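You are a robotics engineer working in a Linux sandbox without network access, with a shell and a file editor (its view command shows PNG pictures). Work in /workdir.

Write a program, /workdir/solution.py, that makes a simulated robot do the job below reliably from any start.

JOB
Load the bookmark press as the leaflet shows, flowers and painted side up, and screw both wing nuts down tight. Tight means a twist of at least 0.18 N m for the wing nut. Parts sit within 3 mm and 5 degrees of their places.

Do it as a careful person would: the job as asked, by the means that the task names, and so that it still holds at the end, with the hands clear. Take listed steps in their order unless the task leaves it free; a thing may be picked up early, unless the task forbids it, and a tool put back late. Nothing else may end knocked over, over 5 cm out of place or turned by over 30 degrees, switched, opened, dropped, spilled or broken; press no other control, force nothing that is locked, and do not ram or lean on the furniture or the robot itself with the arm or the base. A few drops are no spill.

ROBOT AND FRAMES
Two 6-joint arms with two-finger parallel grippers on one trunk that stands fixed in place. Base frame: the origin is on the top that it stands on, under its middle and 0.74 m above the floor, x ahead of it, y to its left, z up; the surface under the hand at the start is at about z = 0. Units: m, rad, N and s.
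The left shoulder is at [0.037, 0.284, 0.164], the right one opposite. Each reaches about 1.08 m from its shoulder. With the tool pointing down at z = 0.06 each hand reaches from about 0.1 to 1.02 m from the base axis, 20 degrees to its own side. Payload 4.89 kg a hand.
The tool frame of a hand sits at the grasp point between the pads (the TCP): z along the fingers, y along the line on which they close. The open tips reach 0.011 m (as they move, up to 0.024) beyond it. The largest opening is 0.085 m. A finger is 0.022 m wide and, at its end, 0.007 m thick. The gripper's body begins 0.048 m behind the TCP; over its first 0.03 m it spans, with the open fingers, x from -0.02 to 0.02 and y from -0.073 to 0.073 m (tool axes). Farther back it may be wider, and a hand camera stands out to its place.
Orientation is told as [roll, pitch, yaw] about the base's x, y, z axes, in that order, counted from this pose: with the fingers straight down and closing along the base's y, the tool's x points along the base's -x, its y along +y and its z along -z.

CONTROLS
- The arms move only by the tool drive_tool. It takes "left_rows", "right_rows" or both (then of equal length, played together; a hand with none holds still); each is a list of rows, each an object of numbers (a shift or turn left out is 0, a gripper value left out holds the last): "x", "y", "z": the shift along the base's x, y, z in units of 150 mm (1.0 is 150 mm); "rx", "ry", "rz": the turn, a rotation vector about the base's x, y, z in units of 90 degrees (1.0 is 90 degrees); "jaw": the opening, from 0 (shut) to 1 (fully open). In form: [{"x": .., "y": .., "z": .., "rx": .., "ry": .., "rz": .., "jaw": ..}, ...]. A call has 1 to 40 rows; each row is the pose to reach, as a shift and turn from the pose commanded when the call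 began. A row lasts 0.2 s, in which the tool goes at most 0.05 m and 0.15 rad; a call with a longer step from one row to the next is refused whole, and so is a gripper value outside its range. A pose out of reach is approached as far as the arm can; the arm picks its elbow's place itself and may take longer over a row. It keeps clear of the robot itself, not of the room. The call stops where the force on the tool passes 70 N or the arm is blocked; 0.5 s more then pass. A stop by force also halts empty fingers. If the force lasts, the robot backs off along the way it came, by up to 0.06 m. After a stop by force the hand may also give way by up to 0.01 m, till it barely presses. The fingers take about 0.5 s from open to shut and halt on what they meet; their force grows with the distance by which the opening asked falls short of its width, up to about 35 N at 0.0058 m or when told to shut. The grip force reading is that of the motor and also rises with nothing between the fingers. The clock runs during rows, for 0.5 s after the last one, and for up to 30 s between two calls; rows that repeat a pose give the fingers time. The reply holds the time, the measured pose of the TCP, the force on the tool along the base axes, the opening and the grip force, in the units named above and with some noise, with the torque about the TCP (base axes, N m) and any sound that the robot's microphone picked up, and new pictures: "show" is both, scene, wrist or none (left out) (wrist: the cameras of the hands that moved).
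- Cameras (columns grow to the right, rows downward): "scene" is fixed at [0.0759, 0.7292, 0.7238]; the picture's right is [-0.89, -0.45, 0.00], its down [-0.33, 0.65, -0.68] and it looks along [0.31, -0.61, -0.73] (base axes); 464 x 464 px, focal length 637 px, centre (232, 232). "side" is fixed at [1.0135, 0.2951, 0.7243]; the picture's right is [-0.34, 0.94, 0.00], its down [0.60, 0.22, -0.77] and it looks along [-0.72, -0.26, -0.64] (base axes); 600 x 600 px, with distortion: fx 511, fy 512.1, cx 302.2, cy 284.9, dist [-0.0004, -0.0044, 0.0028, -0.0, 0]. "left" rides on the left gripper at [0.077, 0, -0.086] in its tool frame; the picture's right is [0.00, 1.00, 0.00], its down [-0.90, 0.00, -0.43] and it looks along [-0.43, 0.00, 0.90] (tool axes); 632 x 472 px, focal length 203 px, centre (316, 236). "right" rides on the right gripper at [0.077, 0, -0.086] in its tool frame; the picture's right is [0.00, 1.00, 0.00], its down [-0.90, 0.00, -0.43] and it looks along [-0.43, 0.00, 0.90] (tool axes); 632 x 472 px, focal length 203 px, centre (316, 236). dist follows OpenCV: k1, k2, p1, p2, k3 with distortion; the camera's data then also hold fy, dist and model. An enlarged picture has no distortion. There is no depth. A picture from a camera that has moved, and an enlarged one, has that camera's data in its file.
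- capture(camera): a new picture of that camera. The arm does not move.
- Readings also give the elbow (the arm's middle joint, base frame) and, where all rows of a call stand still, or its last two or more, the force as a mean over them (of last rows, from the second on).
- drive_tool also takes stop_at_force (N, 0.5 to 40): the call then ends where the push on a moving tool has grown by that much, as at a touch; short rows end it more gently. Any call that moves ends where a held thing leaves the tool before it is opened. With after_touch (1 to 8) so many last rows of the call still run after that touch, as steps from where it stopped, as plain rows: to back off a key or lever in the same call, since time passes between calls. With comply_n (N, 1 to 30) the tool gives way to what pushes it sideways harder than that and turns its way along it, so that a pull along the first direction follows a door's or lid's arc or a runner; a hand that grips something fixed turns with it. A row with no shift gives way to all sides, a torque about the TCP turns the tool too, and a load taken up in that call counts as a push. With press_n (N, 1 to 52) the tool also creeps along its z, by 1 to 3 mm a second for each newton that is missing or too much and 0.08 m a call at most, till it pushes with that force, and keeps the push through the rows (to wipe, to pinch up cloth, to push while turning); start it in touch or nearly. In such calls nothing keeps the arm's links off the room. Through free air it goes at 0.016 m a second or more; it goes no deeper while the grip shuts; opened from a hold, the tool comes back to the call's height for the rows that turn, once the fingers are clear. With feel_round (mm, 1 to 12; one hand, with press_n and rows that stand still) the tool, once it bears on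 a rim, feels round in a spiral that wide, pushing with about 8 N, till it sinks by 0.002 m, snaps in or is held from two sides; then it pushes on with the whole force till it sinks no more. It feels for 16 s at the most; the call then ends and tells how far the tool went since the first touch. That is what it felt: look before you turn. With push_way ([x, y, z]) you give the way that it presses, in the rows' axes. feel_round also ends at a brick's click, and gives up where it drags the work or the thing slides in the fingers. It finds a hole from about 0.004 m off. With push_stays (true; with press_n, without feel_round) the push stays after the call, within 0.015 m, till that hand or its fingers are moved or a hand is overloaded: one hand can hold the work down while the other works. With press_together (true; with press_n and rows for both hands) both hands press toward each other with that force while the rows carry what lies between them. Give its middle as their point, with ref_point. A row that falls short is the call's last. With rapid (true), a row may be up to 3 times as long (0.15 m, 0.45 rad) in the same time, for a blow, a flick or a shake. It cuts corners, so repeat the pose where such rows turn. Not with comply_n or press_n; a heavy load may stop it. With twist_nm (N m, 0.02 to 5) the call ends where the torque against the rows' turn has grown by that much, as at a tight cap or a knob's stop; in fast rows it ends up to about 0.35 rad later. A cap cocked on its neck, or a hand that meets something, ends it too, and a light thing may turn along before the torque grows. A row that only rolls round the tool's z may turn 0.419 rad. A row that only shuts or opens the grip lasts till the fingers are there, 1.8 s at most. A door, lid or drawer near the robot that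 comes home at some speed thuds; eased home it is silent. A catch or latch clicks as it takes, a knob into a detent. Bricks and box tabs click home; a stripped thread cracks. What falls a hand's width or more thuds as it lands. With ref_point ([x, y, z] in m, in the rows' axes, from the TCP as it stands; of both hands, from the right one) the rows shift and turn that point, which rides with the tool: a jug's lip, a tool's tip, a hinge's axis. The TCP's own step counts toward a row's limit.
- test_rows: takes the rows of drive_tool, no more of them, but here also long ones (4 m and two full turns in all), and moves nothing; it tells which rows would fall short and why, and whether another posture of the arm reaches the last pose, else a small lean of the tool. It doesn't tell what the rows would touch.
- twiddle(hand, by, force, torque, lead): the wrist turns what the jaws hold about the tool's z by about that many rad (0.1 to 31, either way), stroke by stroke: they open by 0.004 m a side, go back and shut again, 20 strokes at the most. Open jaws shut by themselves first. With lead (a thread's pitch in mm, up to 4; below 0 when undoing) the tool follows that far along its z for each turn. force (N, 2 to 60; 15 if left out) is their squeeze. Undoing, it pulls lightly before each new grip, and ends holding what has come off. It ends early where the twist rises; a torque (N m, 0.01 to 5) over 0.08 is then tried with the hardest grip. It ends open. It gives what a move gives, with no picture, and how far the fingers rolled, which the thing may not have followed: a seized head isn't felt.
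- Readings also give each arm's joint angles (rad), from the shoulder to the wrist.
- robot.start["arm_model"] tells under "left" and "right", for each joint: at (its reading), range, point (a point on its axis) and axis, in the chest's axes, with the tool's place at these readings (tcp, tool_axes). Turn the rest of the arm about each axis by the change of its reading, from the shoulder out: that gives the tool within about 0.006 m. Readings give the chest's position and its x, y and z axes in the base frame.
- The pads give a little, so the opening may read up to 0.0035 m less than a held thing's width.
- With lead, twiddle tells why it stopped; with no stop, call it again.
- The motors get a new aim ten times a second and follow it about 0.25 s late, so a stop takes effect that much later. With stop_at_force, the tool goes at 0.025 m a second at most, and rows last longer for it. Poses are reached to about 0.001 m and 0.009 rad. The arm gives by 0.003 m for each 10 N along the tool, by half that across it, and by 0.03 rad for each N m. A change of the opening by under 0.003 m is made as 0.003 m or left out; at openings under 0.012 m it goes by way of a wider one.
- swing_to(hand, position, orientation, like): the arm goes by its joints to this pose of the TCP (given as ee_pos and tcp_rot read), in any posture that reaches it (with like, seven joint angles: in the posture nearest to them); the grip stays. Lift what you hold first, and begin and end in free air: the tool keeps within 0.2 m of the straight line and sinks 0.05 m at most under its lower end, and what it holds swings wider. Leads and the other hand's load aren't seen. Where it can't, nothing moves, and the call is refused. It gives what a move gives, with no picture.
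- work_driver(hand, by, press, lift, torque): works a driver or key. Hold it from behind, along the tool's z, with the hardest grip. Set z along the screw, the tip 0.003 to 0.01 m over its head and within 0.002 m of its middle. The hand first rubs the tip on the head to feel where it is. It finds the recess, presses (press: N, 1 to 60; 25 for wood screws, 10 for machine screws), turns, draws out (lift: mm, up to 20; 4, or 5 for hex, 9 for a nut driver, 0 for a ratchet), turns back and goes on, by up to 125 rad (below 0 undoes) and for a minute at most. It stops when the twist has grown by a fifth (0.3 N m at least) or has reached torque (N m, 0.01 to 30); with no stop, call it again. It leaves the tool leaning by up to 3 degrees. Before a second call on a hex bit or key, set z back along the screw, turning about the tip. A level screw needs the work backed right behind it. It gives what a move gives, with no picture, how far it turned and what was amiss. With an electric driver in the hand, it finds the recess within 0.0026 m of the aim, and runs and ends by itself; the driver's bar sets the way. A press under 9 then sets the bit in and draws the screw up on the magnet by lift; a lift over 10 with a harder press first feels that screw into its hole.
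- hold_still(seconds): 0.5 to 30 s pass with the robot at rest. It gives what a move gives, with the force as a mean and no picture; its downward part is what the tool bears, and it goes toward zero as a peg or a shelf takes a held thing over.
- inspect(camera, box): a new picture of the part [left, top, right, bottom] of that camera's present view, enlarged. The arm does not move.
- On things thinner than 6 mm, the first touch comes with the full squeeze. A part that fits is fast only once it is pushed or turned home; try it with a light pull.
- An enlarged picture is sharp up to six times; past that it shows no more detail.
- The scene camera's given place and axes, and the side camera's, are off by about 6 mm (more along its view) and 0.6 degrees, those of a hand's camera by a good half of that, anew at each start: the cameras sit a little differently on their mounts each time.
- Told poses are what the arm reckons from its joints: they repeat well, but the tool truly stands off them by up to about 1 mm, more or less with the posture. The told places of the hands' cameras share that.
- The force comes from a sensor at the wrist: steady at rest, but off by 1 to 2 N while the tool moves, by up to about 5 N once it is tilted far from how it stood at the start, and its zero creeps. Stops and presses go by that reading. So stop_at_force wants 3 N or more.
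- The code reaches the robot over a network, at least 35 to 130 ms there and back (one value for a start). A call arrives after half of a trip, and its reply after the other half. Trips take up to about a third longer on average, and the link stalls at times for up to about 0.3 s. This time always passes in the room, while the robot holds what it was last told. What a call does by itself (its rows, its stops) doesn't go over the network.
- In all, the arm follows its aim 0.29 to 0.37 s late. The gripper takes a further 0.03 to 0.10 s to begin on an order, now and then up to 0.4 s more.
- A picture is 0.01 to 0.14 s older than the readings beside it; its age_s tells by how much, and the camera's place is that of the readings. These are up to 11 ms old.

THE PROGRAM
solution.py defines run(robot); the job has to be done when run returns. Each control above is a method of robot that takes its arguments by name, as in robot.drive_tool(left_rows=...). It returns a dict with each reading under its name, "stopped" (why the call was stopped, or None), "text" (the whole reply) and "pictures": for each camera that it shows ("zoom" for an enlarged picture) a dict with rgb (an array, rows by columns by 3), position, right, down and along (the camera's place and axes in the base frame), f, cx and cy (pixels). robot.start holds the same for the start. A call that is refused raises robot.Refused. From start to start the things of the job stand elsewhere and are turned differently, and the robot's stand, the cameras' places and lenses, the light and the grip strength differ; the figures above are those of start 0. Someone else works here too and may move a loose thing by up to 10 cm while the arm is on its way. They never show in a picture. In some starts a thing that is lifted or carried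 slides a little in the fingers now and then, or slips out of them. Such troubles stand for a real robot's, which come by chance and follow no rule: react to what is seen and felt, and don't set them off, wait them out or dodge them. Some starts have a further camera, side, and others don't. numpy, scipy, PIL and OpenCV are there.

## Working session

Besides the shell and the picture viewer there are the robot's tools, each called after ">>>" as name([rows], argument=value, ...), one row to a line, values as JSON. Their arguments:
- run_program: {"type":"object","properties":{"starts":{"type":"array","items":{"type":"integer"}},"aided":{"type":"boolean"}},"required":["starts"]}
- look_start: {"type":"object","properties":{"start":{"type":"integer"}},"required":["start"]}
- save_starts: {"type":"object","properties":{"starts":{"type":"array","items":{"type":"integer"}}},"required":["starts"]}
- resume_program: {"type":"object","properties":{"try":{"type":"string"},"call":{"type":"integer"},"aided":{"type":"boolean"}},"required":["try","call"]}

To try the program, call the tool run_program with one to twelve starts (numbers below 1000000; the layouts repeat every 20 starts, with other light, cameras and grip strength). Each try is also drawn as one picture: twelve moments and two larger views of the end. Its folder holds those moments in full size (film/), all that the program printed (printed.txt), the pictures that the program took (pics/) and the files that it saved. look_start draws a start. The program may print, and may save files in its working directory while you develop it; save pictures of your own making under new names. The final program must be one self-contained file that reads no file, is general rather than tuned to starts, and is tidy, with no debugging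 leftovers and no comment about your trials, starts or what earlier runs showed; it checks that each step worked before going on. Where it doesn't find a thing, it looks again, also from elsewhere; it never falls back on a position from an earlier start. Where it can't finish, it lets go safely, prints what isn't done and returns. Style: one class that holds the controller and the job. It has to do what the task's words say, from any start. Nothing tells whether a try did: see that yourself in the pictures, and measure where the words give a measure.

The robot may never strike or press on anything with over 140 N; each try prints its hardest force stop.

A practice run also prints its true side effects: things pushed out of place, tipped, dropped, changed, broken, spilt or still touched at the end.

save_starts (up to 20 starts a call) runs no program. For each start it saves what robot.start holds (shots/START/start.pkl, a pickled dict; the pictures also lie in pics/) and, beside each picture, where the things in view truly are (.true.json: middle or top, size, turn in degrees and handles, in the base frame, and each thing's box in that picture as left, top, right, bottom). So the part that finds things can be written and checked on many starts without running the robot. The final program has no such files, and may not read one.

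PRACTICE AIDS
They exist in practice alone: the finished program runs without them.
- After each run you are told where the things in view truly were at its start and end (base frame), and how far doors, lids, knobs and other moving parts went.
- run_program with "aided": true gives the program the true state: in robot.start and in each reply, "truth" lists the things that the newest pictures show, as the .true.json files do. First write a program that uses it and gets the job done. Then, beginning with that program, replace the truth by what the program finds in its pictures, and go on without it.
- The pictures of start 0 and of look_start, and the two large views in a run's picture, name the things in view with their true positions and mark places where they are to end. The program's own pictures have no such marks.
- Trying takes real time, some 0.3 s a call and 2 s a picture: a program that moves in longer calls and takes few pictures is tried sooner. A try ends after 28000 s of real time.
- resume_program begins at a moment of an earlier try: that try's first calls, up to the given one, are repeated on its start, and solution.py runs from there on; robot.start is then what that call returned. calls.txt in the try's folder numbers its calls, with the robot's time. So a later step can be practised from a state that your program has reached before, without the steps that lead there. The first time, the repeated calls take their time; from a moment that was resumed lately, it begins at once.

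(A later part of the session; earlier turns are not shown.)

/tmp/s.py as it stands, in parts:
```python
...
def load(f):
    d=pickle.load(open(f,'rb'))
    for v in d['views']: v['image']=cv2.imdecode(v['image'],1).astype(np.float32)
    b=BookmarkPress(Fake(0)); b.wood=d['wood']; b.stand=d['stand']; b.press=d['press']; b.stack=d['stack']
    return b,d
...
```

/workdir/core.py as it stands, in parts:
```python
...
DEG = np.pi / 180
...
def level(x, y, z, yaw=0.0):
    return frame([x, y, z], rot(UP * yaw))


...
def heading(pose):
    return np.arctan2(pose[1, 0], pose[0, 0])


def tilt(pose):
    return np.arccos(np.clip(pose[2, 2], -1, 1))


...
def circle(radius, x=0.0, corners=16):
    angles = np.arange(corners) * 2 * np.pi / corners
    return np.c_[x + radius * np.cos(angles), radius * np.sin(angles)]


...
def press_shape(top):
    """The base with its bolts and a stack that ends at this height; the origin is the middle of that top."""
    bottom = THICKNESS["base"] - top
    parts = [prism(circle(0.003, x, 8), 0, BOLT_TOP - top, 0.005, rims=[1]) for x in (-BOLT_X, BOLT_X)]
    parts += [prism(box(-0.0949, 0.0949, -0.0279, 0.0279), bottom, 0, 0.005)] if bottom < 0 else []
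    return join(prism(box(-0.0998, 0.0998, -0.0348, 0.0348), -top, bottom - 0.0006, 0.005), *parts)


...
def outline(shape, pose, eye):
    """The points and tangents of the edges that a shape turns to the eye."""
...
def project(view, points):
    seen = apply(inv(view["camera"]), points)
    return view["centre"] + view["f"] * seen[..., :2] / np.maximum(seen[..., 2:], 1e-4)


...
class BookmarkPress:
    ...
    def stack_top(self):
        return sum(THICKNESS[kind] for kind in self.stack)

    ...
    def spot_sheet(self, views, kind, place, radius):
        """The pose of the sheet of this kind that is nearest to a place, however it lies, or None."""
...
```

```bash
cd /workdir && sed -n 1020,1530p core.py
```

```text
            return sheet @ tool @ frame(depth * UP)

        def look_again():
            views = [self.look(hand)]
            for match in self.find_slabs(views, kind, [sheet], 0.008, STEADY)[:1]:
                return self.levelled(views, kind, *match)
            raise RuntimeError(f"the {kind} is no longer where it was")

        blocked = []
        for hand, (tool, width) in itertools.product(self.hands_for(sheet[:3, 3]), self.pinches(kind, sheet)):
            if any(abs(tool[0, 3] - along) < 0.025 for along in blocked):
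                continue
            path = self.plan(self.choose(hand, sheet[:3, 3]), pinch(-0.045), pinch(0.005), opening=width + SLACK)
            if path is None:
                continue
            self.grip(hand, width + SLACK)
            self.go(hand, path)
            sheet = look_again()
            self.settle(hand, pinch(-0.035))
            self.lower(hand, pinch(THICKNESS[kind] + 0.0026))
            if (inv(pinch(0)) @ self.pose(hand))[2, 3] > 0.002 + 0.002 * (abs(pinch(0)[2, 1]) > 0.2):
                self.move(hand, self.pose(hand) @ frame(UP * (finger_reach(width + SLACK) - finger_reach(width))))
                return hand, self.take_hold(hand, sheet, (width - 0.004, width + 0.004), self.free_rails)
            self.move(hand, pinch(-0.045))
            blocked.append(tool[0, 3])
        self.draw_clear(kind, sheet)
        raise RuntimeError(f"the fingers found no room beside the {kind}")

    def take_by_faces(self, kind, sheet):
        """Pinch a sheet that stands on edge, so that it can be let down onto its back. False if there is no room."""
        place, up, thickness = sheet[:3, 3], np.sign(sheet[2, 1]), THICKNESS[kind]
        opening, foot = thickness + 2 * SLACK, frame([0, -up * SHEET_WIDTH / 2, -thickness])
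        rests = [rails @ level(0, 0, 0, turn) @ foot @ frame(axes=rot([up * 50 * DEG, 0, 0])) @ inv(foot)
                 for rails in self.free_rails for turn in (0, np.pi)]
        tips = sheet @ frame([0, up * 0.016, -thickness / 2], rot([up * np.pi / 2, 0, 0]))
        for hand, turn in itertools.product(self.hands_for(place), (0, np.pi)):
            tool = tips @ level(0, 0, -finger_reach(opening), turn)
            if room(apply(tool, gripper_points(opening)), self.clutter()) < 0:
                continue
            path = self.plan(self.choose(hand, place), tool @ frame(-0.035 * UP), tool, opening=opening)
            if path:
                self.grip(hand, opening)
                self.go(hand, path)
                self.lower(hand, tool, 0.02)
                self.take_hold(hand, sheet, (0.0015, thickness + 0.003), rests)
                self.rise(hand, 0.18)
                return True
        return False

    def hand_over(self, giver, kind, held):
        """Pass a sheet that is held by its back to the other hand, which takes it by its face and holds it level."""
        taker, held = OTHER[giver], self.see_held_sheet(self.look(giver), kind, held)
        tips = apply(held, [np.sign(held[0, 0]) * 0.075, 0, -THICKNESS[kind] / 2])
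        pinch = frame(tips, rot([0, 220 * DEG, 0])) @ frame(-finger_reach(SHEET_WIDTH) * UP)
        self.grip(taker, 0.075)
        self.rise(giver, 0.22)
        for x, yaw in itertools.product((0.32, 0.36, 0.28), np.array([90, 105, 75]) * DEG * SIDE[giver]):
            offer = tool_at([x, self.middle, 0.22], yaw, 70 * DEG)
            take, turned = offer @ pinch, tool_at(apply(offer, tips) + 0.02 * UP, yaw, 40 * DEG)
            path = self.plan(giver, offer, offer @ frame(-0.05 * UP))
            if path and self.route(taker, [take @ frame(-0.05 * UP), take, turned]):
                break
        else:
            raise RuntimeError(f"the hands cannot meet to turn the {kind} over")
        self.go(giver, path)
        self.check_grip(giver)
        self.move(taker, take @ frame(-0.05 * UP))
        self.settle(taker, self.pose(giver) @ pinch)
        face = turned_over(kind, self.pose(giver) @ held)
        self.take_hold(taker, face, (SHEET_WIDTH - 0.004, SHEET_WIDTH + 0.004), self.free_rails)
        self.release(giver)
        self.move(giver, offer @ frame(-0.05 * UP))
        self.move(self.choose(taker), turned)

    def see_held_sheet(self, view, kind, held):
        """The held sheet's pose in the tool's frame, measured anew. It is added to what blocks the view."""
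        hand, shape = view["hand"], self.shapes[kind]
        self.check_grip(hand)
        tool, freedom = self.pose(hand), (0.005, 0.002, 0.003, 0.06, 0.05, 0.01)
        sheet, support = fit([view], shape, tool @ held, freedom)
        if support < 0.55:
            slides = itertools.product(np.arange(-0.03, 0.031, 0.005), (0, 0.004, -0.004), np.arange(-16, 17, 4) * DEG)
            sheet, support = max((fit([view], shape, tool @ held @ frame([x, 0, z], rot([0, pitch, 0])), freedom)
                                  for x, z, pitch in slides), key=lambda result: result[1])
        if support < 0.45:
            raise RuntimeError(f"the {kind} is not seen in the hand")
        zooms = [self.magnify(view, apply(sheet, [end * BOLT_X, 0, 0]), 0.07) for end in (-1, 1)]
        sheet = fit([view] + zooms, shape, sheet, freedom, 0.001)[0]
        view["solids"] = view["solids"] + solids_at(shape, sheet)
        return inv(tool) @ sheet

    def slip_on(self, hand, kind, held):
        """Bring the held sheet's holes down over both bolts and let go."""
        def crosswise():
            yaw = heading(self.press) - np.copysign(np.pi / 2, heading(self.press))
            return tool_at(apply(level(*self.press[:2, 3], TRAVEL_Z, yaw), [0.03, 0, 0]), yaw)

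        def tool_for(clearance):
            return shifted(self.press, UP * (BOLT_TOP + clearance + THICKNESS[kind])) @ inv(held)

        for attempt in range(4):
            heights = (0.1,) * (attempt > 1) + (0, 0, 0.1, 0, 0.18, 0)
            (rear, front), held = self.sight_bolts(hand, crosswise, (-1, 1),
                                                   lambda view: self.see_held_sheet(view, kind, held), heights)
            if abs(norm(front - rear) - 2 * BOLT_X) > 0.003:
                continue
            self.press = level(*(rear + front)[:2] / 2, 0, np.arctan2(*(front - rear)[1::-1]))
            self.travel(hand, tool_for(0.008))
            held = self.see_held_sheet(self.look(hand), kind, held)
            self.settle(hand, tool_for(0.003))
            self.lower(hand, tool_for(-0.008), 0.011, force=4)
            self.check_grip(hand)
            if self.pose(hand)[2, 3] < tool_for(-0.0055)[2, 3]:
                tips = apply(tool_for(0), finger_corners(SHEET_WIDTH))[:, 2].min()
                self.lower(hand, tool_for(self.stack_top() + 0.0015 - min(tips, BOLT_TOP)), 0.002, force=6)
                if self.see_bolt(self.look(hand), -1) is not None:
                    self.release(hand)
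                    return
        raise RuntimeError(f"the {kind} did not go onto the bolts")

    def seated(self, kind):
        """Whether a sheet of this kind that was left at the press lies on the stack with the bolts through it."""
        if self.last_place is None or norm(self.last_place[:2] - self.press[:2, 3]) > 0.05:
            return False
        hand = self.choose(self.active)
        self.travel(hand, tool_at(apply(self.press, [0.04, 0, 0.15]), heading(self.press)))
        view, top = self.look(hand), shifted(self.press, UP * (self.stack_top() + THICKNESS[kind]))
        corners = [grid(x * np.linspace(0.06, 0.088, 8), (y * 0.019, y * 0.023)) for x in (-1, 1) for y in (-1, 1)]
        return (all(self.coloured(view, kind, apply(top, corner)) for corner in corners)
                and all(self.see_bolt(view, end) is not None for end in (-1, 1)))

    def lay(self, kind):
        """Bring the next sheet onto the stack. One that is not held as it should be is put back on the rails first."""
        if not self.seated(kind):
            sheet = self.find_sheet(kind)
            if abs(sheet[2, 1]) > 0.87 and self.take_by_faces(kind, sheet):
                raise RuntimeError(f"the {kind} has to be laid flat")
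            hand, held = self.take_sheet(kind, min(sheet, turned_over(kind, sheet), key=tilt))
            if abs(held[0, 3]) > 0.03 or abs(held[2, 1]) > 0.08:
                raise RuntimeError(f"the {kind} has to be taken anew, squarely and in its middle")
            if sheet[2, 2] < 0:
                self.hand_over(hand, kind, held)
                raise RuntimeError(f"the {kind} has to be taken anew, face up")
            self.slip_on(hand, kind, held)
            if not self.seated(kind):
                raise RuntimeError(f"the {kind} does not lie on the stack")
        self.stack.append(kind)
        self.shapes["press"] = press_shape(self.stack_top())

    # ------------------------------------------------------------ the nuts

    def steel_spots(self, views):
        """Places of small grey things on the table and on the press, the likeliest first."""
        found = []
        for on_press in (False, True):
            middle, grey, count = np.array([0.35, self.middle, 0.01 + on_press * self.stack_top()]), 0, 1e-3
            for view in views:
                image, valid, points = top_view(view, middle, 0.6, 0.003)
                valid &= norm(points[..., :2] - view["camera"][:2, 3], axis=2) < 0.38
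                tints = chroma(image) - self.wood[view["hand"]]
                grey, count = grey + valid * np.exp(-0.5 * (norm(tints - TINT["steel"], axis=2) / 0.1) ** 2), count + valid
            grey = (grey / count).astype(np.float32)
            spots = cv2.GaussianBlur(grey, (0, 0), 2) - 1.5 * cv2.GaussianBlur(grey, (0, 0), 8)
            peaks = (spots == cv2.dilate(spots, np.ones((13, 13)))) & (spots > 0.04)
            for place, strength in zip(points[peaks], spots[peaks]):
                ahead, aside = apply(inv(self.leaflet), place)[:2]
                off_press = np.max(np.abs(apply(inv(self.press), place))[:2] - (0.1, 0.035))
                on_table = place[0] > 0.05 and abs(place[1] - self.middle) < 0.57 and ahead < 0.19 * (abs(aside) > 0.22)
                if on_table and (off_press < 0) == on_press:
                    found.append((strength * (1 if off_press > 0.015 else 0.3), place))
        return [place for _, place in sorted(found, key=lambda spot: -spot[0])[:16]]

    def best_nut(self, views, starts, freedom):
        return max((fit(views, self.nut, start, freedom, 0.0015) for start in starts),
                   key=lambda result: result[1], default=(None, 0))

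    def examine(self, place, attitudes):
        """(pose, support) of what looks most like a nut near this place, from two enlarged pictures."""
        guesses = [frame(place, rot(UP * yaw * DEG) @ rot([slope * DEG, 0, 0]) @ rot(UP * roll * DEG))
                   for slope, roll in attitudes for yaw in range(0, 360 if slope % 180 else 180, 12)]
        views, zooms, sightings = [], [], []
        for view in self.look_twice(place):
            views.append(view)
            zooms.append(self.magnify(view, place, 0.08))
            matches = itertools.islice(search(zooms[-1], self.nut, guesses, 0.02, 0.0007), 16)
            fits = [fit(zooms[-1:], self.nut, match, (0.005,) * 3 + (0.2,) * 3, 0.0015) for match in matches]
            sightings.append([pose for pose, _ in sorted(fits, key=lambda result: -result[1])[:4]])
        starts, eyes = [], [zoom["camera"][:3, 3] for zoom in zooms]
        for pair in itertools.product(*sightings):
            rays = np.column_stack([pose[:3, 3] - eye for pose, eye in zip(pair, eyes)])
            lengths = np.linalg.lstsq(rays * [1, -1], eyes[1] - eyes[0], rcond=None)[0]
            starts += [frame((sum(eyes) + rays @ lengths) / 2, pose[:3, :3]) for pose in pair]
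        self.see_board(views, place)
        return self.best_nut(zooms, starts, (0.005,) * 3 + (0.2,) * 3)

    def find_nut(self):
        """The pose of a nut that is not yet on its way down a bolt, looked for where it was last and then all over."""
        def places():
            """Yield where to look, and what support ends the search there."""
            if self.last_place is not None:
                below = self.last_place * [1, 1, 0]
                yield below + UP * (0.008 + lift_over(below[None], self.clutter())), 0.4
            views = [view for hand in self.hands_for([0, 0]) for view in self.survey(hand, OVERVIEW)]
            self.see_press(views[::len(OVERVIEW)])
            yield from zip(self.steel_spots(views), itertools.count(0.52, -0.02))

        best, best_support = None, 0
        for place, enough in places():
            nut, support = self.examine(place, NUT_ATTITUDES)
            if support > 0.4 and all(norm(nut[:3, 3] - self.bolt(end)) > 0.015 for end in self.nuts):
                afloat = room(apply(nut, self.nut["edges"][:, 0]), self.clutter())
                support *= 0.8 ** sum(norm(nut[:3, 3] - decoy) < 0.025 for decoy in self.decoys)
                if abs(afloat) < 0.0035 and support > best_support:
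                    best, best_support = shifted(nut, -afloat * UP), support
            if best_support > enough:
                break
        if best is None:
            raise RuntimeError("no loose wing nut was found")
        self.last_place = best[:3, 3]
        return best

    @staticmethod
    def ways_to_set_down(held):
        """(cost, yaw, pitch), best first: leave the nut standing, or else lying on its boss where it is easily had."""
        pitches = np.arange(-20, 71, 3)
        slopes = np.arccos(np.clip(held[0, 2] * np.sin(pitches * DEG) - held[2, 2] * np.cos(pitches * DEG), -1, 1)) / DEG
        return sorted((abs(pitch) / 10 + (slope + abs(yaw) / 3 if slope < 37 else 140 + 2 * abs(slope - 94) - abs(yaw) / 3),
                       yaw * DEG, pitch * DEG) for pitch, slope in zip(pitches, slopes) for yaw in (0, -90, 90))

    def nut_pinches(self, nut):
        """(cost, tool's pose) of the pinches across the wing tips that the hand has room for, the best first."""
        solids, reach, pinches = self.clutter(), finger_reach(NUT_OPENING), []
        tips = apply(nut, [[[x * NUT_SPAN / 2, y * 0.001, 0.006] for y in (-1, 1)] for x in (-1, 1)])
        for side, skew, pitch in itertools.product((-1, 1), (0, -10, 10), (0, -10, -20, 20, 35, 50)):
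            roll, choices = -side * np.arcsin(nut[2, 0]), []
            axes = tool_at([0, 0, 0], heading(nut) + (90 * side + skew) * DEG, pitch * DEG, roll - np.clip(roll, -0.35, 0.35))
            for offset in (0, -0.002, 0.002, -0.004, 0.004, -0.006, 0.006):
                tool = shifted(axes, tips.mean((0, 1)) - apply(axes, [offset, 0, reach - 0.004]))
                points = apply(tool, gripper_points(NUT_OPENING))
                tool = shifted(tool, UP * max(lift_over(points, solids), -np.ptp(tips[..., 2].mean(1)) / 2))
                x, _, z = apply(inv(tool), tips).T
                overlap = np.minimum(0.009 - np.abs(x), reach - z).max(0).min()
                choices.append((overlap - abs(offset) / 10, tool))
            overlap, tool = max(choices, key=lambda choice: choice[0])
            held = inv(tool) @ nut
            effort = -100 if held[2, 2] < -np.cos(5 * DEG) else self.ways_to_set_down(held)[0][0]
            risk = 3 * abs(skew) + abs(pitch) / 3 + 100 * np.exp(-max(overlap, 0) / 0.0012)
            pinches += [(effort + risk * (1 + len(self.misses)), tool)] * int(overlap > 0.0005)
        return sorted(pinches, key=lambda pinch: pinch[0])

    def nut_grabs(self, nut):
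        """(cost, tool's pose) of grips on any part of a nut, also leaning away from the arm's base, the best first."""
        solids, body, outward = self.clutter(), apply(nut, self.nut["edges"][:, 0]), self.from_base(nut[:3, 3])
        grabs = []
        for yaw, lean in itertools.product(range(0, 360, 15), (0, 16, 32)):
            axes = frame(axes=rot(np.cross(UP, outward) / norm(outward) * lean * DEG)) @ tool_at([0, 0, 0], yaw * DEG)
            choices = []
            for offset in np.linspace(-0.009, 0.009, 7):
                tool = shifted(axes, nut[:3, 3] - apply(axes, [offset, 0, finger_reach(NUT_OPENING) - 0.007]))
                tool = shifted(tool, UP * max(lift_over(apply(tool, gripper_points(NUT_OPENING)), solids), -0.004))
                x, y, z = apply(inv(tool), body).T
                share = np.mean((np.abs(x) < 0.01) & (z < finger_reach(NUT_OPENING) - 0.001))
                choices.append((share * (np.abs(y).max() < NUT_OPENING / 2 - 0.0015), tool))
            share, tool = max(choices, key=lambda choice: choice[0])
            grabs += [(lean - 200 * share, tool)] * int(share > 0.2)
        return sorted(grabs, key=lambda grab: grab[0])

    def nut_grips(self, nut):
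        """Lists of about equally good grips on a nut: pinches before grabs, and what has just failed last."""
        ranks = {}
        for kind, grips in enumerate((self.nut_pinches(nut), self.nut_grabs(nut))):
            for cost, tool in grips:
                failed = sum(gap(tool, miss)[0] < 0.015 and abs(tool[:3, 1] @ miss[:3, 1]) > 0.8 for miss in self.misses)
                ranks.setdefault((failed, kind, (cost - grips[0][0]) // 60), []).append(tool)
        return [ranks[rank] for rank in sorted(ranks)]

    def take_nut(self, nut):
        """Grip a nut and lift it. Returns the hand and the nut's pose in the tool's frame."""
        place = nut[:3, 3]
        for hand, tool in itertools.chain(*(itertools.product(self.hands_for(place), grips) for grips in self.nut_grips(nut))):
            path = self.plan(self.choose(hand, place), shifted(tool, 0.04 * UP), tool, opening=NUT_OPENING)
            if path:
                break
        else:
            self.decoys.append(place)
            raise RuntimeError("the wing nut is out of reach")
        self.grip(hand, NUT_OPENING)
        self.go(hand, path)
        zoom = self.magnify(self.look(hand), place, 0.05)
        starts = [nut, *itertools.islice(search(zoom, self.nut, [nut], 0.005, 0.0005), 2)]
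        seen, support = self.best_nut([zoom], starts, (0.0007,) * 3 + (0.03,) * 3)
        self.misses.append(tool)
        if support < 0.36:
            self.decoys.append(place)
            raise RuntimeError("the wing nut is no longer where it was")
        tool = shifted(tool, (seen - nut)[:3, 3])
        self.settle(hand, shifted(tool, 0.016 * UP))
        self.lower(hand, shifted(tool, -0.002 * UP))
        if self.pose(hand)[2, 3] > tool[2, 3] + 0.0035:
            raise RuntimeError("the fingers met something beside the wing nut")
        held = self.take_hold(hand, seen, (0.009, NUT_SPAN + 0.004))
        self.misses = []
        with contextlib.suppress(RuntimeError):
            held = self.see_held_nut(self.look(hand), held, 0.5)
        return hand, held

    def ready_for_bolt(self, hand, held):
        """Whether the hand has the nut upright and by its wing tips."""
        return held[2, 2] < -np.cos(5 * DEG) and self.opening(hand) > NUT_SPAN - 0.004

    def set_down(self, hand, held):
        """Put the held nut on the hand's rest board, standing if the hand can lean far enough."""
        points = np.r_[apply(held, self.nut["edges"][:, 0]), finger_corners(NUT_SPAN)]
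        spots = apply(self.boards[hand], grid([-0.008], SIDE[hand] * np.array([0.084, 0.034])))
        for (_, yaw, pitch), spot in itertools.product(self.ways_to_set_down(held), spots):
            tool = tool_at([0, 0, 0], yaw, pitch)
            tool = shifted(tool, [*(spot - apply(tool, held[:3, 3]))[:2], BOARD_TOP - apply(tool, points)[:, 2].min()])
            path = self.plan(hand, shifted(tool, 0.025 * UP), tool)
            if path:
                break
        else:
            raise RuntimeError("there is no room to set the wing nut down")
        self.go(hand, path)
        self.lower(hand, shifted(tool, -0.012 * UP), 0.017)
        self.check_grip(hand)
        self.release(hand)
        self.rise(hand, TRAVEL_Z)

    def see_held_nut(self, view, held, least_support=0.3):
        """The held nut's pose in the tool's frame, measured anew."""
        self.check_grip(view["hand"])
        tool = self.pose(view["hand"])
        zoom = self.magnify(view, apply(tool, held[:3, 3]), 0.04)
        slides = itertools.product((0, -9, 9, -18, 18), range(-20, 21, 10), [0])
        guesses = [tool @ frame(held[:3, 3], rot(np.array(slide) * DEG) @ held[:3, :3]) for slide in slides]
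        starts = [tool @ held, *itertools.islice(search(zoom, self.nut, guesses, 0.008, 0.0004), 6)]
        nut, support = self.best_nut([zoom], starts, (0.003, 0.003, 0.001, 0.1, 0.05, 0.05))
        if support < least_support:
            raise RuntimeError("the wing nut is not seen in the hand")
        return inv(tool) @ nut

    def stroke_start(self, hand, end):
        """A yaw from which this hand can turn half a turn and a little more over the bolt, or None."""
        place = self.bolt(end) + 0.023 * UP
        for yaw in np.array([95, 60, 130, 25, 160, -10]) * DEG:
            sweep = [tool_at(place, yaw - turn) for turn in (0, 1.7, 3.4)]
            if self.plan(hand, tool_at([*place[:2], TRAVEL_Z], yaw), *sweep, opening=0.042):
                return yaw
        return None

    def start_thread(self, hand, held):
        """Set the upright nut on a free bolt and give it its first half turn."""
        for end in sorted({-1, 1} - set(self.nuts), key=lambda end: -self.bolt(end)[1] * SIDE[hand]):
            yaw = self.stroke_start(hand, end)
            if yaw is not None:
                break
        else:
            raise RuntimeError("the free bolt is out of reach")
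        for attempt, aside in enumerate((0, 0, 0.0007, -0.0007)):
            heights = (0.1,) * (attempt == 1) + (0, 0.1, 0, 0.18, 0)
            (top,), held = self.sight_bolts(hand, lambda: tool_at([*self.bolt(end)[:2], TRAVEL_Z + 0.01], yaw), [end],
                                            lambda view: self.see_held_nut(view, held), heights)
            if not self.ready_for_bolt(hand, held):
                return self.set_down(hand, held)
            tool = tool_at([0, 0, 0], yaw)
            tool = shifted(tool, top - apply(tool @ held, [0, 0, -NUT_HEIGHT / 2]) + aside * tool[:3, 0])
            self.settle(hand, shifted(tool, 0.004 * UP))
            touched = self.lower(hand, shifted(tool, -0.007 * UP), 0.011)
            if touched and self.pose(hand)[2, 3] < tool[2, 3] - 0.0017:
                axis = (self.pose(hand)[:3, :3] @ held[:3, 3]).tolist()
                self.turn(hand, -np.pi, 0.2, press_n=3, twist_nm=0.12, ref_point=axis)
                self.check_grip(hand)
                self.ease_off(hand)
                self.release(hand)
                self.rise(hand, TRAVEL_Z)
                self.last_place = None
                self.nuts.append(end)
                return None
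        raise RuntimeError("the wing nut did not go onto the bolt")

    def see_nut_on_bolt(self, end):
        """The pose of the nut on this bolt. If it is gone, the bolt counts as free again."""
        for _ in range(2):
            nut, support = self.examine(self.bolt(end) + 0.003 * UP, NUT_ATTITUDES[:1])
            if support < 0.4 or norm((nut[:3, 3] - self.bolt(end))[:2]) > 0.002:
                self.see_press(list(self.look_twice(self.press[:3, 3])))
            if support > 0.4 and norm((nut[:3, 3] - self.bolt(end))[:2]) < 0.005:
                return nut
        self.tight.discard(end)
        if self.see_bolt(self.look(self.active), end) is not None:
            self.nuts.remove(end)
        raise RuntimeError("the wing nut is not seen on its bolt")

    def grip_wings(self, hand):
        if not 0.0015 < self.grip(hand, 0) < 0.007:
            raise RuntimeError("the fingers do not hold the wings")

    def screw_down(self, hand, nut, top_yaw, seated):
        """Grip the wings by their faces, run the nut down stroke by stroke and tighten it."""
        yaw, end_yaw = top_yaw - (top_yaw - heading(nut)) % np.pi, top_yaw - np.pi - 0.2
        place = nut[:3, 3] + UP * (0.0028 + finger_reach(0.003))
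        self.grip(hand, 0.042)
        self.travel(hand, tool_at(place + 0.02 * UP, yaw))
        self.settle(hand, tool_at(place + 0.012 * UP, yaw))
        if self.lower(hand, tool_at(place, yaw)):
            raise RuntimeError("the fingers met something above the wing nut")
        unloaded, free_run = self.now[hand + "_moment"][2], nut[2, 3] - NUT_HEIGHT / 2 - self.stack_top()
        self.grip_wings(hand)
        first_yaw, slack, lead = yaw, 0, THREAD_PITCH / (2 * np.pi)
        for _ in range(90):
            yaw += wrap(lean_and_yaw(self.pose(hand))[1] - yaw)
            sunk, angle = min((first_yaw - yaw) * lead, free_run + 0.001), yaw - end_yaw - 0.05
            if angle < 0.1:
                self.ease_off(hand)
                self.grip(hand, 0.042)
                self.turn(hand, np.pi, 0.4, self.pose(hand)[2, 3] - (place[2] - sunk))
                self.grip_wings(hand)
                yaw, first_yaw = yaw + np.pi, first_yaw + np.pi
            elif not seated:
                if free_run - sunk > 0.0015:
                    seated = self.turn(hand, -angle, 0.3, angle * lead, twist_nm=0.09)
                else:
                    self.turn(hand, 0, 0.1, press_n=HOLD_DOWN)
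                    seated = self.turn(hand, -angle, 0.1, press_n=HOLD_DOWN, twist_nm=0.11)
                yaw, slack = yaw - angle / 2, 0
            else:
                self.turn(hand, -0.07, 0.1, press_n=HOLD_DOWN)
                twist = self.now[hand + "_moment"][2] - unloaded
                if twist >= TWIST:
                    self.ease_off(hand)
                    self.grip(hand, 0.042)
                    self.rise(hand, TRAVEL_Z)
                    return
                slack += twist < 0.08
                seated = slack < 5
                if not seated:
                    self.ease_off(hand)
        raise RuntimeError("the wing nut does not come tight")

    def tighten(self, end):
        """Screw the nut on this bolt tight, and see that it sits on the board."""
        nut = self.see_nut_on_bolt(end)
        for hand in self.hands_for(nut[:3, 3]):
            yaw = self.stroke_start(self.choose(hand), end)
            if yaw is not None:
                break
        else:
            raise RuntimeError("the wing nut on the bolt is out of reach")
        self.screw_down(hand, nut, yaw, end in self.tight)
        self.tight.discard(end)
        if self.see_nut_on_bolt(end)[2, 3] - NUT_HEIGHT / 2 > self.stack_top() + 0.002:
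            raise RuntimeError("the wing nut has stopped above the board")
        self.tight.add(end)

    def fasten(self):
        """Bring one more nut onto a bolt, standing it up first if need be, and screw it tight."""
        for _ in range(6):
            for end in set(self.nuts) - self.tight:
                return self.tighten(end)
            nut = self.find_nut()
            perched = [end for end in (-1, 1) if norm((nut[:3, 3] - self.bolt(end))[:2]) < 0.003 and tilt(nut) < 8 * DEG]
            if perched:
                self.nuts += perched
                self.last_place = None
                continue
            hand, held = self.take_nut(nut)
            if self.ready_for_bolt(hand, held):
                self.start_thread(hand, held)
            else:
                self.set_down(hand, held)
        raise RuntimeError("the wing nut could not be stood up")

    # ------------------------------------------------------------ the job

    def run(self):
        try:
            for hand in SIDE:
                self.rise(hand, 0.34)
            self.persist(3, self.take_stock)
            for kind in ORDER:
                self.last_place = None
                if self.places[kind]:
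                    self.free_rails.insert(0, self.places[kind].pop())
                    self.last_place = self.free_rails[0][:3, 3]
                self.persist(12, self.lay, kind)
            self.last_place = None
            while len(self.tight) < 2:
                self.persist(12, self.fasten)
            self.persist(3, self.tighten, self.nuts[0])
        except RuntimeError as trouble:
            print(f"Stopped: {trouble}.")
        try:
            for hand in SIDE:
                self.let_go(hand)
                self.park(hand)
        except RuntimeError as trouble:
            print(f"The hands are not parked: {trouble}.")
        left = [f"lay the {kind}" for kind in ORDER[len(self.stack) - 1:]]
        left += ["screw a wing nut tight"] * (2 - len(self.tight))
        print("Not done: " + ", ".join(left) + "." if left else "The press is loaded and both wing nuts are tight.")


def run(robot):
    BookmarkPress(robot).run()
```

```bash
cd /workdir && cat dev.py && cat t4.py && cat /tmp/s.py; cat ed.py
```

```text
# ======== development wrapper (not part of the final program)
import pickle, time, traceback, os, sys
_fit=fit
LOG=open('log.txt','w'); TESTS=open('tests.txt','w')
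def log(*a):
    print(*a,file=LOG); LOG.flush()
def brief(x):
    if isinstance(x,np.ndarray):
        if x.shape==(4,4):
            if x[2,2]<-0.1 or True:
                return f"[{x[0,3]*1000:.1f} {x[1,3]*1000:.1f} {x[2,3]*1000:.1f} h{heading(x)/DEG:.1f} t{tilt(x)/DEG:.1f}]"
        return np.array2string(x,precision=4,suppress_small=True,threshold=20).replace('\n','')
    if isinstance(x,dict): return '<view>' if 'image' in x else '<dict>'
    if isinstance(x,(list,tuple)): return '('+' '.join(brief(y) for y in x[:6])+')'
    if isinstance(x,(float,np.floating)): return f'{x:.4g}'
    if callable(x): return '<f>'
    return str(x)
class Dev(BookmarkPress):
    depth=0; ncall=0; nimg=0; npic=0; fits=[]
    def call(self,control,**k):
        r=super().call(control,**k)
        if control=='test_rows' and any('short' in x for x in r): print('TEST',self.now['clock'],r['text'][:300].replace('\n',' | '),file=TESTS,flush=True)
        if control!='test_rows':
            notes=[l for l in r['text'].split('\n') if l and not l.startswith(('left_','right_','chest','clock','stops so far')) and 'joints allow' not in l and 'hardest press' not in l] if 'left_ee_pos' in r else []
            h='left' if 'left_rows' in k else 'right'
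            if control=='drive_tool' and (r['stopped'] or notes or len(k)>1): log('  '*self.depth,'.',r['clock'],{a:b for a,b in k.items() if 'rows' not in a},(r['stopped'] or '').split(';')[0][:70].replace('the force on the tool changed','F').replace('stopped in ',''),r[h+'_ee_pos'],r[h+'_tcp_rot'][2],'F',r[h+'_ft_force'],'Mz',r[h+'_moment'][2],'w',r[h+'_grip_width'],[n[:100] for n in notes if not n.startswith('stopped')])
        if 'leant' in r['text']: TROUBLE.insert(0,'LEANT %.0f'%self.now['clock'])
        for t in r.get('truth') or []:
            if any(w in t['name'] for w in ('nut','press b','card','blotter')) and r.get('pictures') and control=='capture':
                key=(t['name'],tuple(t['centre']),t['yaw'],t['tilt'])
                if key not in self.seen and t['centre'][2]<0.075: self.seen.add(key); log('  '*self.depth,'  TRUTH',*key)
        return r
    seen=set(); nsp=0
    def spot_sheet(self,views,kind,place,radius):
        r=super().spot_sheet(views,kind,place,radius)
        T=self.now.get('truth')
        if T and (r is None or tilt(r)>0.12 or r[2,3]<0.012) and self.nsp<12:
            vs=[dict(v,image=cv2.imencode('.png',np.clip(v['image']+.5,0,255).astype(np.uint8))[1]) for v in views]
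            pickle.dump(dict(views=vs,kind=kind,place=place,truth=T,press=self.press,stack=list(self.stack),wood=self.wood,stand=self.stand,found=r),open(f'spot{self.nsp:02d}.pkl','wb')); self.nsp+=1
        return r
    def save(self,name,items):
        for views,shape,pose,sup in items:
            for v in views[-2:]:
                im=np.clip(v['image'][...,::-1],0,255).astype(np.uint8).copy()
                X,_=outline(shape,pose,v['camera'][:3,3])
                for u in project(v,X[in_sight(v,X)]): cv2.circle(im,tuple(np.round(u*4).astype(int)),3,(0,255,0),-1,cv2.LINE_AA,2)
                cv2.putText(im,f'{name} {sup:.2f} t{self.now["clock"]:.0f}',(5,22),0,0.7,(0,0,255),2)
                cv2.imwrite(f'o{self.nimg:03d}_{name}.jpg',im); self.nimg+=1
def fit(views,shape,guess,freedom,reach=0.003):
    r=_fit(views,shape,guess,freedom,reach); Dev.fits.append((views,shape,r[0],r[1])); return r
def traced(name,pic):
    f=getattr(BookmarkPress,name)
    def g(self,*a,**k):
        quiet=name in('find_slabs','best_nut','see_bolt','see_press','bolt_in_hole','see_held_sheet','see_held_nut','steel_spots','stroke_start','seated')
        if not quiet: log('  '*self.depth,self.now['clock'],name,*map(brief,a))
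        self.depth+=1; n=len(Dev.fits)
        try: r=f(self,*a,**k)
        except RuntimeError as e:
            self.depth-=1
            if not getattr(e,'told',0):
                e.told=1; log('  '*self.depth,'!!!',self.now['clock'],name,e); TROUBLE.append(f"{self.now['clock']:.0f} {name}: {e}")
                F=Dev.fits[n:]
                if F and pic: self.save('X'+name,[max(F,key=lambda x:x[3])])
            raise
        self.depth-=1
        F=Dev.fits[n:]
        sup=sorted((round(float(x[3]),2) for x in F),reverse=True)[:4]
        mute=name=='find_slabs' and (self.leaflet is None or not r or self.depth>2 or a[1]=='press') or (name=='seated' and not r and not F)
        if (r is not None or quiet) and not mute: log('  '*self.depth,'->',name,a[1] if name=='find_slabs' else '',brief(r),sup if pic or name=='see_press' else '',brief(self.press) if name=='see_press' else '')
        if F and pic and not mute and (r is not None and len(r) if name=='find_slabs' else True): self.save(name,[F[-1] if name=='see_held_sheet' else max(F,key=lambda x:x[3])])
        if self.depth<=1: del Dev.fits[:]
        return r
    setattr(Dev,name,g)
TROUBLE=[]
for n in 'take_stock lay find_sheet take_sheet take_by_faces hand_over slip_on draw_clear put_back seated fasten find_nut examine take_nut set_down start_thread see_nut_on_bolt screw_down tighten see_press steel_spots stroke_start'.split(): traced(n,False)
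def _np(self,nut):
    r=BookmarkPress.nut_pinches(self,nut); log('  '*self.depth,'pinches',len(r),[(round(c),round(tilt(inv(t)@nut)/DEG)) for c,t in r[:4]],'roll',round(np.arcsin(nut[2,0])/DEG)); return r
Dev.nut_pinches=_np
def _sb(self,views,place):
    n=len(Dev.fits); BookmarkPress.see_board(self,views,place)
    if Dev.fits[n:]: log('  '*self.depth,'see_board',[round(float(x[3]),2) for x in Dev.fits[n:]],[brief(b@level(-0.033,0,0)) for b in self.boards.values()])
    del Dev.fits[n:]
Dev.see_board=_sb
def _th(self,hand,*a):
    t=self.now['clock']
    try: return BookmarkPress.take_hold(self,hand,*a)
    finally: log('  '*self.depth,'HOLD',self.now[hand+'_grip_width'],self.now[hand+'_grasp_force'],round(self.now['clock']-t,1))
Dev.take_hold=_th
for n in 'find_slabs best_nut see_bolt see_held_sheet see_held_nut'.split(): traced(n,True)
def run(robot):
    d=Dev(robot); t=time.process_time()
    try: d.run()
    except Exception: log(traceback.format_exc()); print(traceback.format_exc()[-600:])
    log('mount',{h:(m[:3,3]*1000).round(1).tolist() for h,m in d.mount.items()},'boards',[brief(b@level(-0.033,0,0)) for b in d.boards.values()],'leaflet',brief(d.leaflet),'cpu',time.process_time()-t)
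    print('; '.join(t.replace('the held thing left the tool','SLIP').replace('stopped in ','')[:50] for t in TROUBLE)[:330])
import sys; sys.path.insert(0,'/tmp')
from s import *
import time
border = grid(np.linspace(-0.088, 0.088, 23), (-0.022, 0.022))
for k in (1,2,4,5):
    b,d=load(f'runs/041_start215/spot0{k}.pkl'); kind=d['kind']
    true=level(0.281,0.006,0.052,31*DEG)@frame(axes=rot([np.pi/2,0,0]))@frame([0,0,0.0025])
    print(k,d['place'].round(3),[ (np.median(b.tints(v,apply(true,border)),0).round(2), b.coloured(v,kind,apply(true,border))) for v in d['views']], round(fit(d['views'],b.shapes[kind],true,LOOSE)[1],2))
    for z,bank in ((0.052,90),(0.052,-90),(0.028,90),(0.028,-90),(0.05,54),(0.028,70)):
        t=time.time(); m=b.any_way_round(d['views'],kind,(*d['place'][:2],z),0.16,LOOSE,0,bank*DEG)
        print('  ',z,bank,[((p[:3,3]*1000).round(),round(heading(p)/DEG),round(np.arctan2(p[2,1],p[2,2])/DEG),round(s,2)) for p,s in m if p[0,3]<0.45],round(time.time()-t,1))
import sys; sys.path.insert(0,'/workdir')
from fake import *
import glob
def load(f):
    d=pickle.load(open(f,'rb'))
    for v in d['views']: v['image']=cv2.imdecode(v['image'],1).astype(np.float32)
    b=BookmarkPress(Fake(0)); b.wood=d['wood']; b.stand=d['stand']; b.press=d['press']; b.stack=d['stack']
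    return b,d
if __name__=='__main__':
  for f in sorted(glob.glob('/workdir/runs/037_start14/spot0[01].pkl')):
    b,d=load(f); print(f,d['place'],b.wood)
    pose=level(0.322,-0.3037,0.023,4.9*DEG)
    border = grid(np.linspace(-0.088, 0.088, 23), (-0.022, 0.022))
    for v in d['views']:
        t=b.tints(v,apply(pose,border)); print(v['hand'],v['camera'][:3,3].round(2),len(t),np.median(t,0) if len(t) else None,b.coloured(v,'card',apply(pose,border)),fit([v],b.shapes['card'],pose,LOOSE)[1])
    cv2.imwrite('/workdir/v/s14_%s.png'%f[-5],np.hstack([v['image'][...,::-1] for v in d['views']]))
class Ed:
    def __init__(s,f='core.py'): s.f=f; s.s=open(f).read()
    def rep(s,a,b,cnt=1):
        assert s.s.count(a)==cnt,(a,s.s.count(a))
        s.s=s.s.replace(a,b)
    def block(s,start,end,new):
        i=s.s.index(start); j=s.s.index(end,i+1)
        s.s=s.s[:i]+new+s.s[j:]
    def save(s):
        open(s.f,'w').write(s.s)
        open('solution.py','w').write(open('core.py').read()+open('dev.py').read())
        compile(open('solution.py').read(),'solution.py','exec')
```

```bash
cd /workdir && cat fake.py | head -60; ls runs/*/spot*.pkl | wc -l; ls runs/*/spot*.pkl | sed 's/.spot.*//' | sort | uniq -c; cat sl.py
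```

```text
import pickle, numpy as np
from core import *
class Fake:
    class Refused(Exception): pass
    def __init__(s,n): s.start=pickle.load(open(f'shots/{n}/start.pkl','rb'))
    def test_rows(s,**k): return {'text':''}
def make(n,press,leaf,boards):
    b=BookmarkPress(Fake(n)); b.now=dict(b.now)
    b.press=level(*press[:2],0,press[2]*DEG); b.stack=['base',*ORDER]; b.shapes['press']=press_shape(b.stack_top())
    b.leaflet=level(*leaf,0); wedge = prism(np.array([[0, 0], [0.2, 0], [0.2, 0.27], [0.155, 0.27]]), -0.22, 0.22)
    b.stand = solids_at(wedge, b.leaflet @ frame(axes=rot([np.pi / 2, 0, 0])))
    b.boards={h:level(x,y,0,a*DEG)@level(0.033,0,0) for h,(x,y,a) in zip(('left','right'),boards)}
    b.middle=np.mean([v[1,3] for v in b.boards.values()]); b.places={}
    return b
def put(b,hand,goal):
    a=np.array(b.now[hand+'_joint angles'])
    for p in between(b.pose(hand),goal,0.03): a=b.joints_for(hand,a,p)
    b.now[hand+'_joint angles']=a; b.now[hand+'_ee_pos']=goal[:3,3]; b.now[hand+'_tcp_rot']=Rotation.from_matrix(goal[:3,:3]@DOWN).as_euler('xyz'); b.now[hand+'_grip_width']=0.044
def along(b,hand,path):
    a=np.array(b.now[hand+'_joint angles'])
    for p in path: a=b.joints_for(hand,a,p)
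    b.now[hand+'_joint angles']=a; b.now[hand+'_ee_pos']=p[:3,3]; b.now[hand+'_tcp_rot']=Rotation.from_matrix(p[:3,:3]@DOWN).as_euler('xyz'); b.now[hand+'_grip_width']=0.032
135
     12 runs/027_start1
      6 runs/027_start10
     12 runs/027_start12
     10 runs/027_start8
     11 runs/028_start1
     12 runs/028_start12
     11 runs/028_start8
     12 runs/029_start1
     10 runs/029_start12
     12 runs/029_start8
      2 runs/030_start1
      1 runs/033_start9
      2 runs/035_start14
      4 runs/037_start14
      2 runs/038_start15
      1 runs/039_start13
      2 runs/040_start9
     12 runs/041_start215
      1 runs/041_start9
import re,glob,sys
n=0
for f in sorted(glob.glob('runs/0[2-9]*/log.txt')):
    L=open(f).read().split('\n'); kind=None
    for i,l in enumerate(L):
        s=l.strip()
        m=re.match(r'[\d.]+ lay (.*)',s)
        if m: kind=m.group(1)
        if ' fasten' in s: break
        if s.startswith('. ') and 'left the tool' in s:
            p=re.search(r'\[[-\d., ]+\]',s[s.index('left the tool'):]).group(0)
            t=[x.strip()[6:] for x in L[i:i+9] if 'TRUTH' in x and kind.split()[0] in x]
            print(f.split('/')[1][:11],kind[:5],[round(v*100) for v in eval(p)],re.sub(r'^[a-z ]+','',t[0]) if t else '-')
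```

```bash
cd /workdir && cat > t10.py <<'EOF'
import sys; sys.path.insert(0,'/tmp')
from s import *
import time
files=sys.argv[1:]
for f in files:
    b,d=load(f); kind=d['kind']
    T=d['truth']
    b.shapes['press']=press_shape(b.stack_top())
    b.boards={}
    for t in T:
        if 'rest' in t['name'] or 'rack' in t['name']:
            b.boards['left' if t['centre'][1]>0 else 'right']=level(t['centre'][0],t['centre'][1],0,t['yaw']*DEG)@level(0.033,0,0)
    b.places={}
    tt=[(t['name'][:14],np.round(np.array(t['centre'])*1000).astype(int).tolist(),t['yaw'],t['tilt']) for t in T if kind.split()[0] in t['name'] and norm(np.array(t['centre'][:2])-d['place'][:2])<0.2]
    t=time.time(); r=b.spot_sheet(d['views'],kind,d['place'],0.16)
    def br(x): return None if x is None else ((x[:3,3]*1000).round().astype(int).tolist(),round(heading(x)/DEG),round(tilt(x)/DEG))
    print(f[5:],kind[:5],len(b.boards),'old',br(d['found']),'new',br(r),tt[:2],round(time.time()-t),flush=True)
EOF
python3 - <<'EOF'
import pickle
d=pickle.load(open('/workdir/runs/041_start215/spot01.pkl','rb'))
for t in d['truth']: print(t['name'],t['centre'],t.get('yaw'),t.get('tilt'))
EOF
(python3 t10.py runs/041_start215/spot0[0125].pkl runs/041_start9/spot*.pkl runs/040_start9/spot*.pkl runs/039_start13/spot*.pkl > /tmp/a.txt 2>&1 &
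python3 t10.py runs/038_start15/spot*.pkl runs/037_start14/spot*.pkl runs/035_start14/spot*.pkl runs/033_start9/spot*.pkl runs/030_start1/spot*.pkl > /tmp/b.txt 2>&1; wait); cat /tmp/a.txt /tmp/b.txt | cut -c1-230
```

```text
bookmark press base [0.273, 0.019, 0.031] 37.0 0
corrugated card [0.371, 0.247, 0.021] 2.0 0
pansy blotter [0.281, 0.006, 0.052] 31.0 90
corrugated card [0.273, 0.019, 0.022] 38.0 0
daisy blotter [0.365, 0.415, 0.022] 2.0 0
corrugated card [0.368, 0.331, 0.021] 2.0 0
painted press board [0.357, -0.152, 0.025] 4.0 0
wing nut [0.423, 0.473, 0.007] -22.0 90
wing nut [0.215, -0.34, 0.016] -10.0 90
blotter rest board [0.329, -0.238, 0.01] -86.0 0
bookmark press leaflet [0.597, 0.019, 0.133] -91.0 0
card rest board [0.335, 0.33, 0.01] -88.0 0
041_start215/spot00.pkl card 2 old ([341, -184, 35], -17, 12) new ([341, -184, 35], -17, 12) [('corrugated car', [341, -184, 32], -17.0, 11)] 15
041_start215/spot01.pkl pansy 2 old None new ([280, 8, 52], 31, 90) [('pansy blotter', [281, 6, 52], 31.0, 90)] 16
041_start215/spot02.pkl pansy 2 old None new ([282, 4, 52], 31, 90) [('pansy blotter', [281, 6, 52], 31.0, 90)] 15
041_start215/spot05.pkl pansy 2 old None new ([280, 8, 52], 31, 90) [('pansy blotter', [281, 6, 52], 31.0, 90)] 16
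041_start9/spot00.pkl pansy 2 old ([269, -114, 25], 79, 12) new ([269, -114, 25], 79, 12) [('pansy blotter', [270, -113, 23], 79.0, 12)] 17
040_start9/spot00.pkl pansy 2 old ([272, -2, 5], -4, 0) new ([272, -2, 5], -4, 0) [('pansy blotter', [273, -2, 3], -3.0, 0)] 16
040_start9/spot01.pkl pansy 2 old ([290, 25, 5], -4, 0) new ([290, 25, 5], -4, 0) [('pansy blotter', [290, 25, 3], -3.0, 0)] 1
039_start13/spot00.pkl paint 2 old ([312, -108, 24], 17, 31) new ([312, -108, 24], 17, 31) [('painted press ', [313, -111, 20], 17.0, 32)] 15
038_start15/spot00.pkl card 2 old ([310, -19, 21], -36, 10) new ([310, -19, 21], -36, 10) [('corrugated car', [311, -20, 19], -36.0, 10)] 1
038_start15/spot01.pkl card 2 old ([296, -2, 32], -10, 18) new ([296, -2, 32], -10, 18) [('corrugated car', [273, 19, 22], 37.0, 0), ('corrugated car', [296, -1, 30], -10.0, 18)] 6
037_start14/spot00.pkl card 2 old ([484, -105, 55], 89, 43) new None [] 15
037_start14/spot01.pkl card 2 old ([321, -262, 37], 5, 45) new ([321, -262, 37], 5, 45) [] 16
037_start14/spot02.pkl card 1 old None new ([238, -350, 4], -85, 0) [] 16
037_start14/spot03.pkl card 2 old None new None [('corrugated car', [275, -3, 22], 23.0, 0)] 17
035_start14/spot00.pkl pansy 2 old ([272, -2, 50], 26, 13) new ([272, -2, 50], 26, 13) [('pansy blotter', [272, -2, 48], 26.0, 13)] 2
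035_start14/spot01.pkl card 2 old None new None [('corrugated car', [275, -3, 22], 23.0, 0), ('corrugated car', [274, -3, 31], 23.0, 0)] 16
033_start9/spot00.pkl daisy 2 old ([299, 58, 18], 55, 8) new ([299, 58, 18], 55, 8) [('daisy blotter', [299, 58, 16], 55.0, 8)] 1
030_start1/spot00.pkl card 2 old None new None [('corrugated car', [302, 62, 22], 67.0, 0), ('corrugated car', [301, 61, 31], 68.0, 0)] 16
030_start1/spot01.pkl card 1 old ([381, 343, 28], 89, 24) new ([380, 343, 28], 89, 24) [('corrugated car', [313, 275, 21], 0.0, 0), ('card rest boar', [281, 359, 10], -90.0, 0)] 17
```

```bash
cd /workdir && cat > t11.py <<'EOF'
import sys; sys.path.insert(0,'/tmp')
from s import *
ims=[]
for f in ('runs/030_start1/spot01.pkl','runs/037_start14/spot01.pkl','runs/037_start14/spot02.pkl'):
    b,d=load(f); print(f,d['place'].round(3),d['kind'],d['wood'],[(t['name'][:12],t['centre'],t['yaw'],t['tilt']) for t in d['truth'] if 'card' in t['name']])
    row=[]
    for v in d['views']:
        im=np.clip(v['image'][...,::-1],0,255).astype(np.uint8).copy()
        if d['found'] is not None:
            X,_=outline(b.shapes[d['kind']],d['found'],v['camera'][:3,3])
            for u in project(v,X): cv2.circle(im,tuple(np.round(u).astype(int)),1,(0,255,0),-1)
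        row.append(im)
    ims.append(np.hstack(row))
cv2.imwrite('v/t11.jpg',np.vstack(ims))
EOF
python3 t11.py
```

```text
runs/030_start1/spot01.pkl [0.35  0.353 0.   ] card {'left': array([ 0.15905905, -0.23453903], dtype=float32), 'right': array([ 0.1630354 , -0.22274303], dtype=float32)} [('corrugated c', [0.313, 0.275, 0.021], 0.0, 0), ('corrugated c', [0.302, 0.062, 0.022], 67.0, 0), ('corrugated c', [0.301, 0.061, 0.031], 68.0, 0), ('card rest bo', [0.281, 0.359, 0.01], -90.0, 0)]
runs/037_start14/spot01.pkl [ 0.484 -0.105  0.055] card {'left': array([ 0.1857152 , -0.26409912], dtype=float32), 'right': array([ 0.16255045, -0.2582631 ], dtype=float32)} [('corrugated c', [0.323, 0.201, 0.021], -4.0, 0), ('corrugated c', [0.321, -0.304, 0.021], 5.0, 0), ('corrugated c', [0.329, 0.285, 0.021], -4.0, 0), ('card rest bo', [0.296, 0.287, 0.01], -94.0, 0)]
runs/037_start14/spot02.pkl [ 0.322 -0.304  0.023] card {'left': array([ 0.1857152 , -0.26409912], dtype=float32), 'right': array([ 0.16255045, -0.2582631 ], dtype=float32)} [('corrugated c', [0.323, 0.201, 0.021], -4.0, 0), ('corrugated c', [0.275, -0.003, 0.022], 23.0, 0), ('corrugated c', [0.329, 0.285, 0.021], -4.0, 0)]
```

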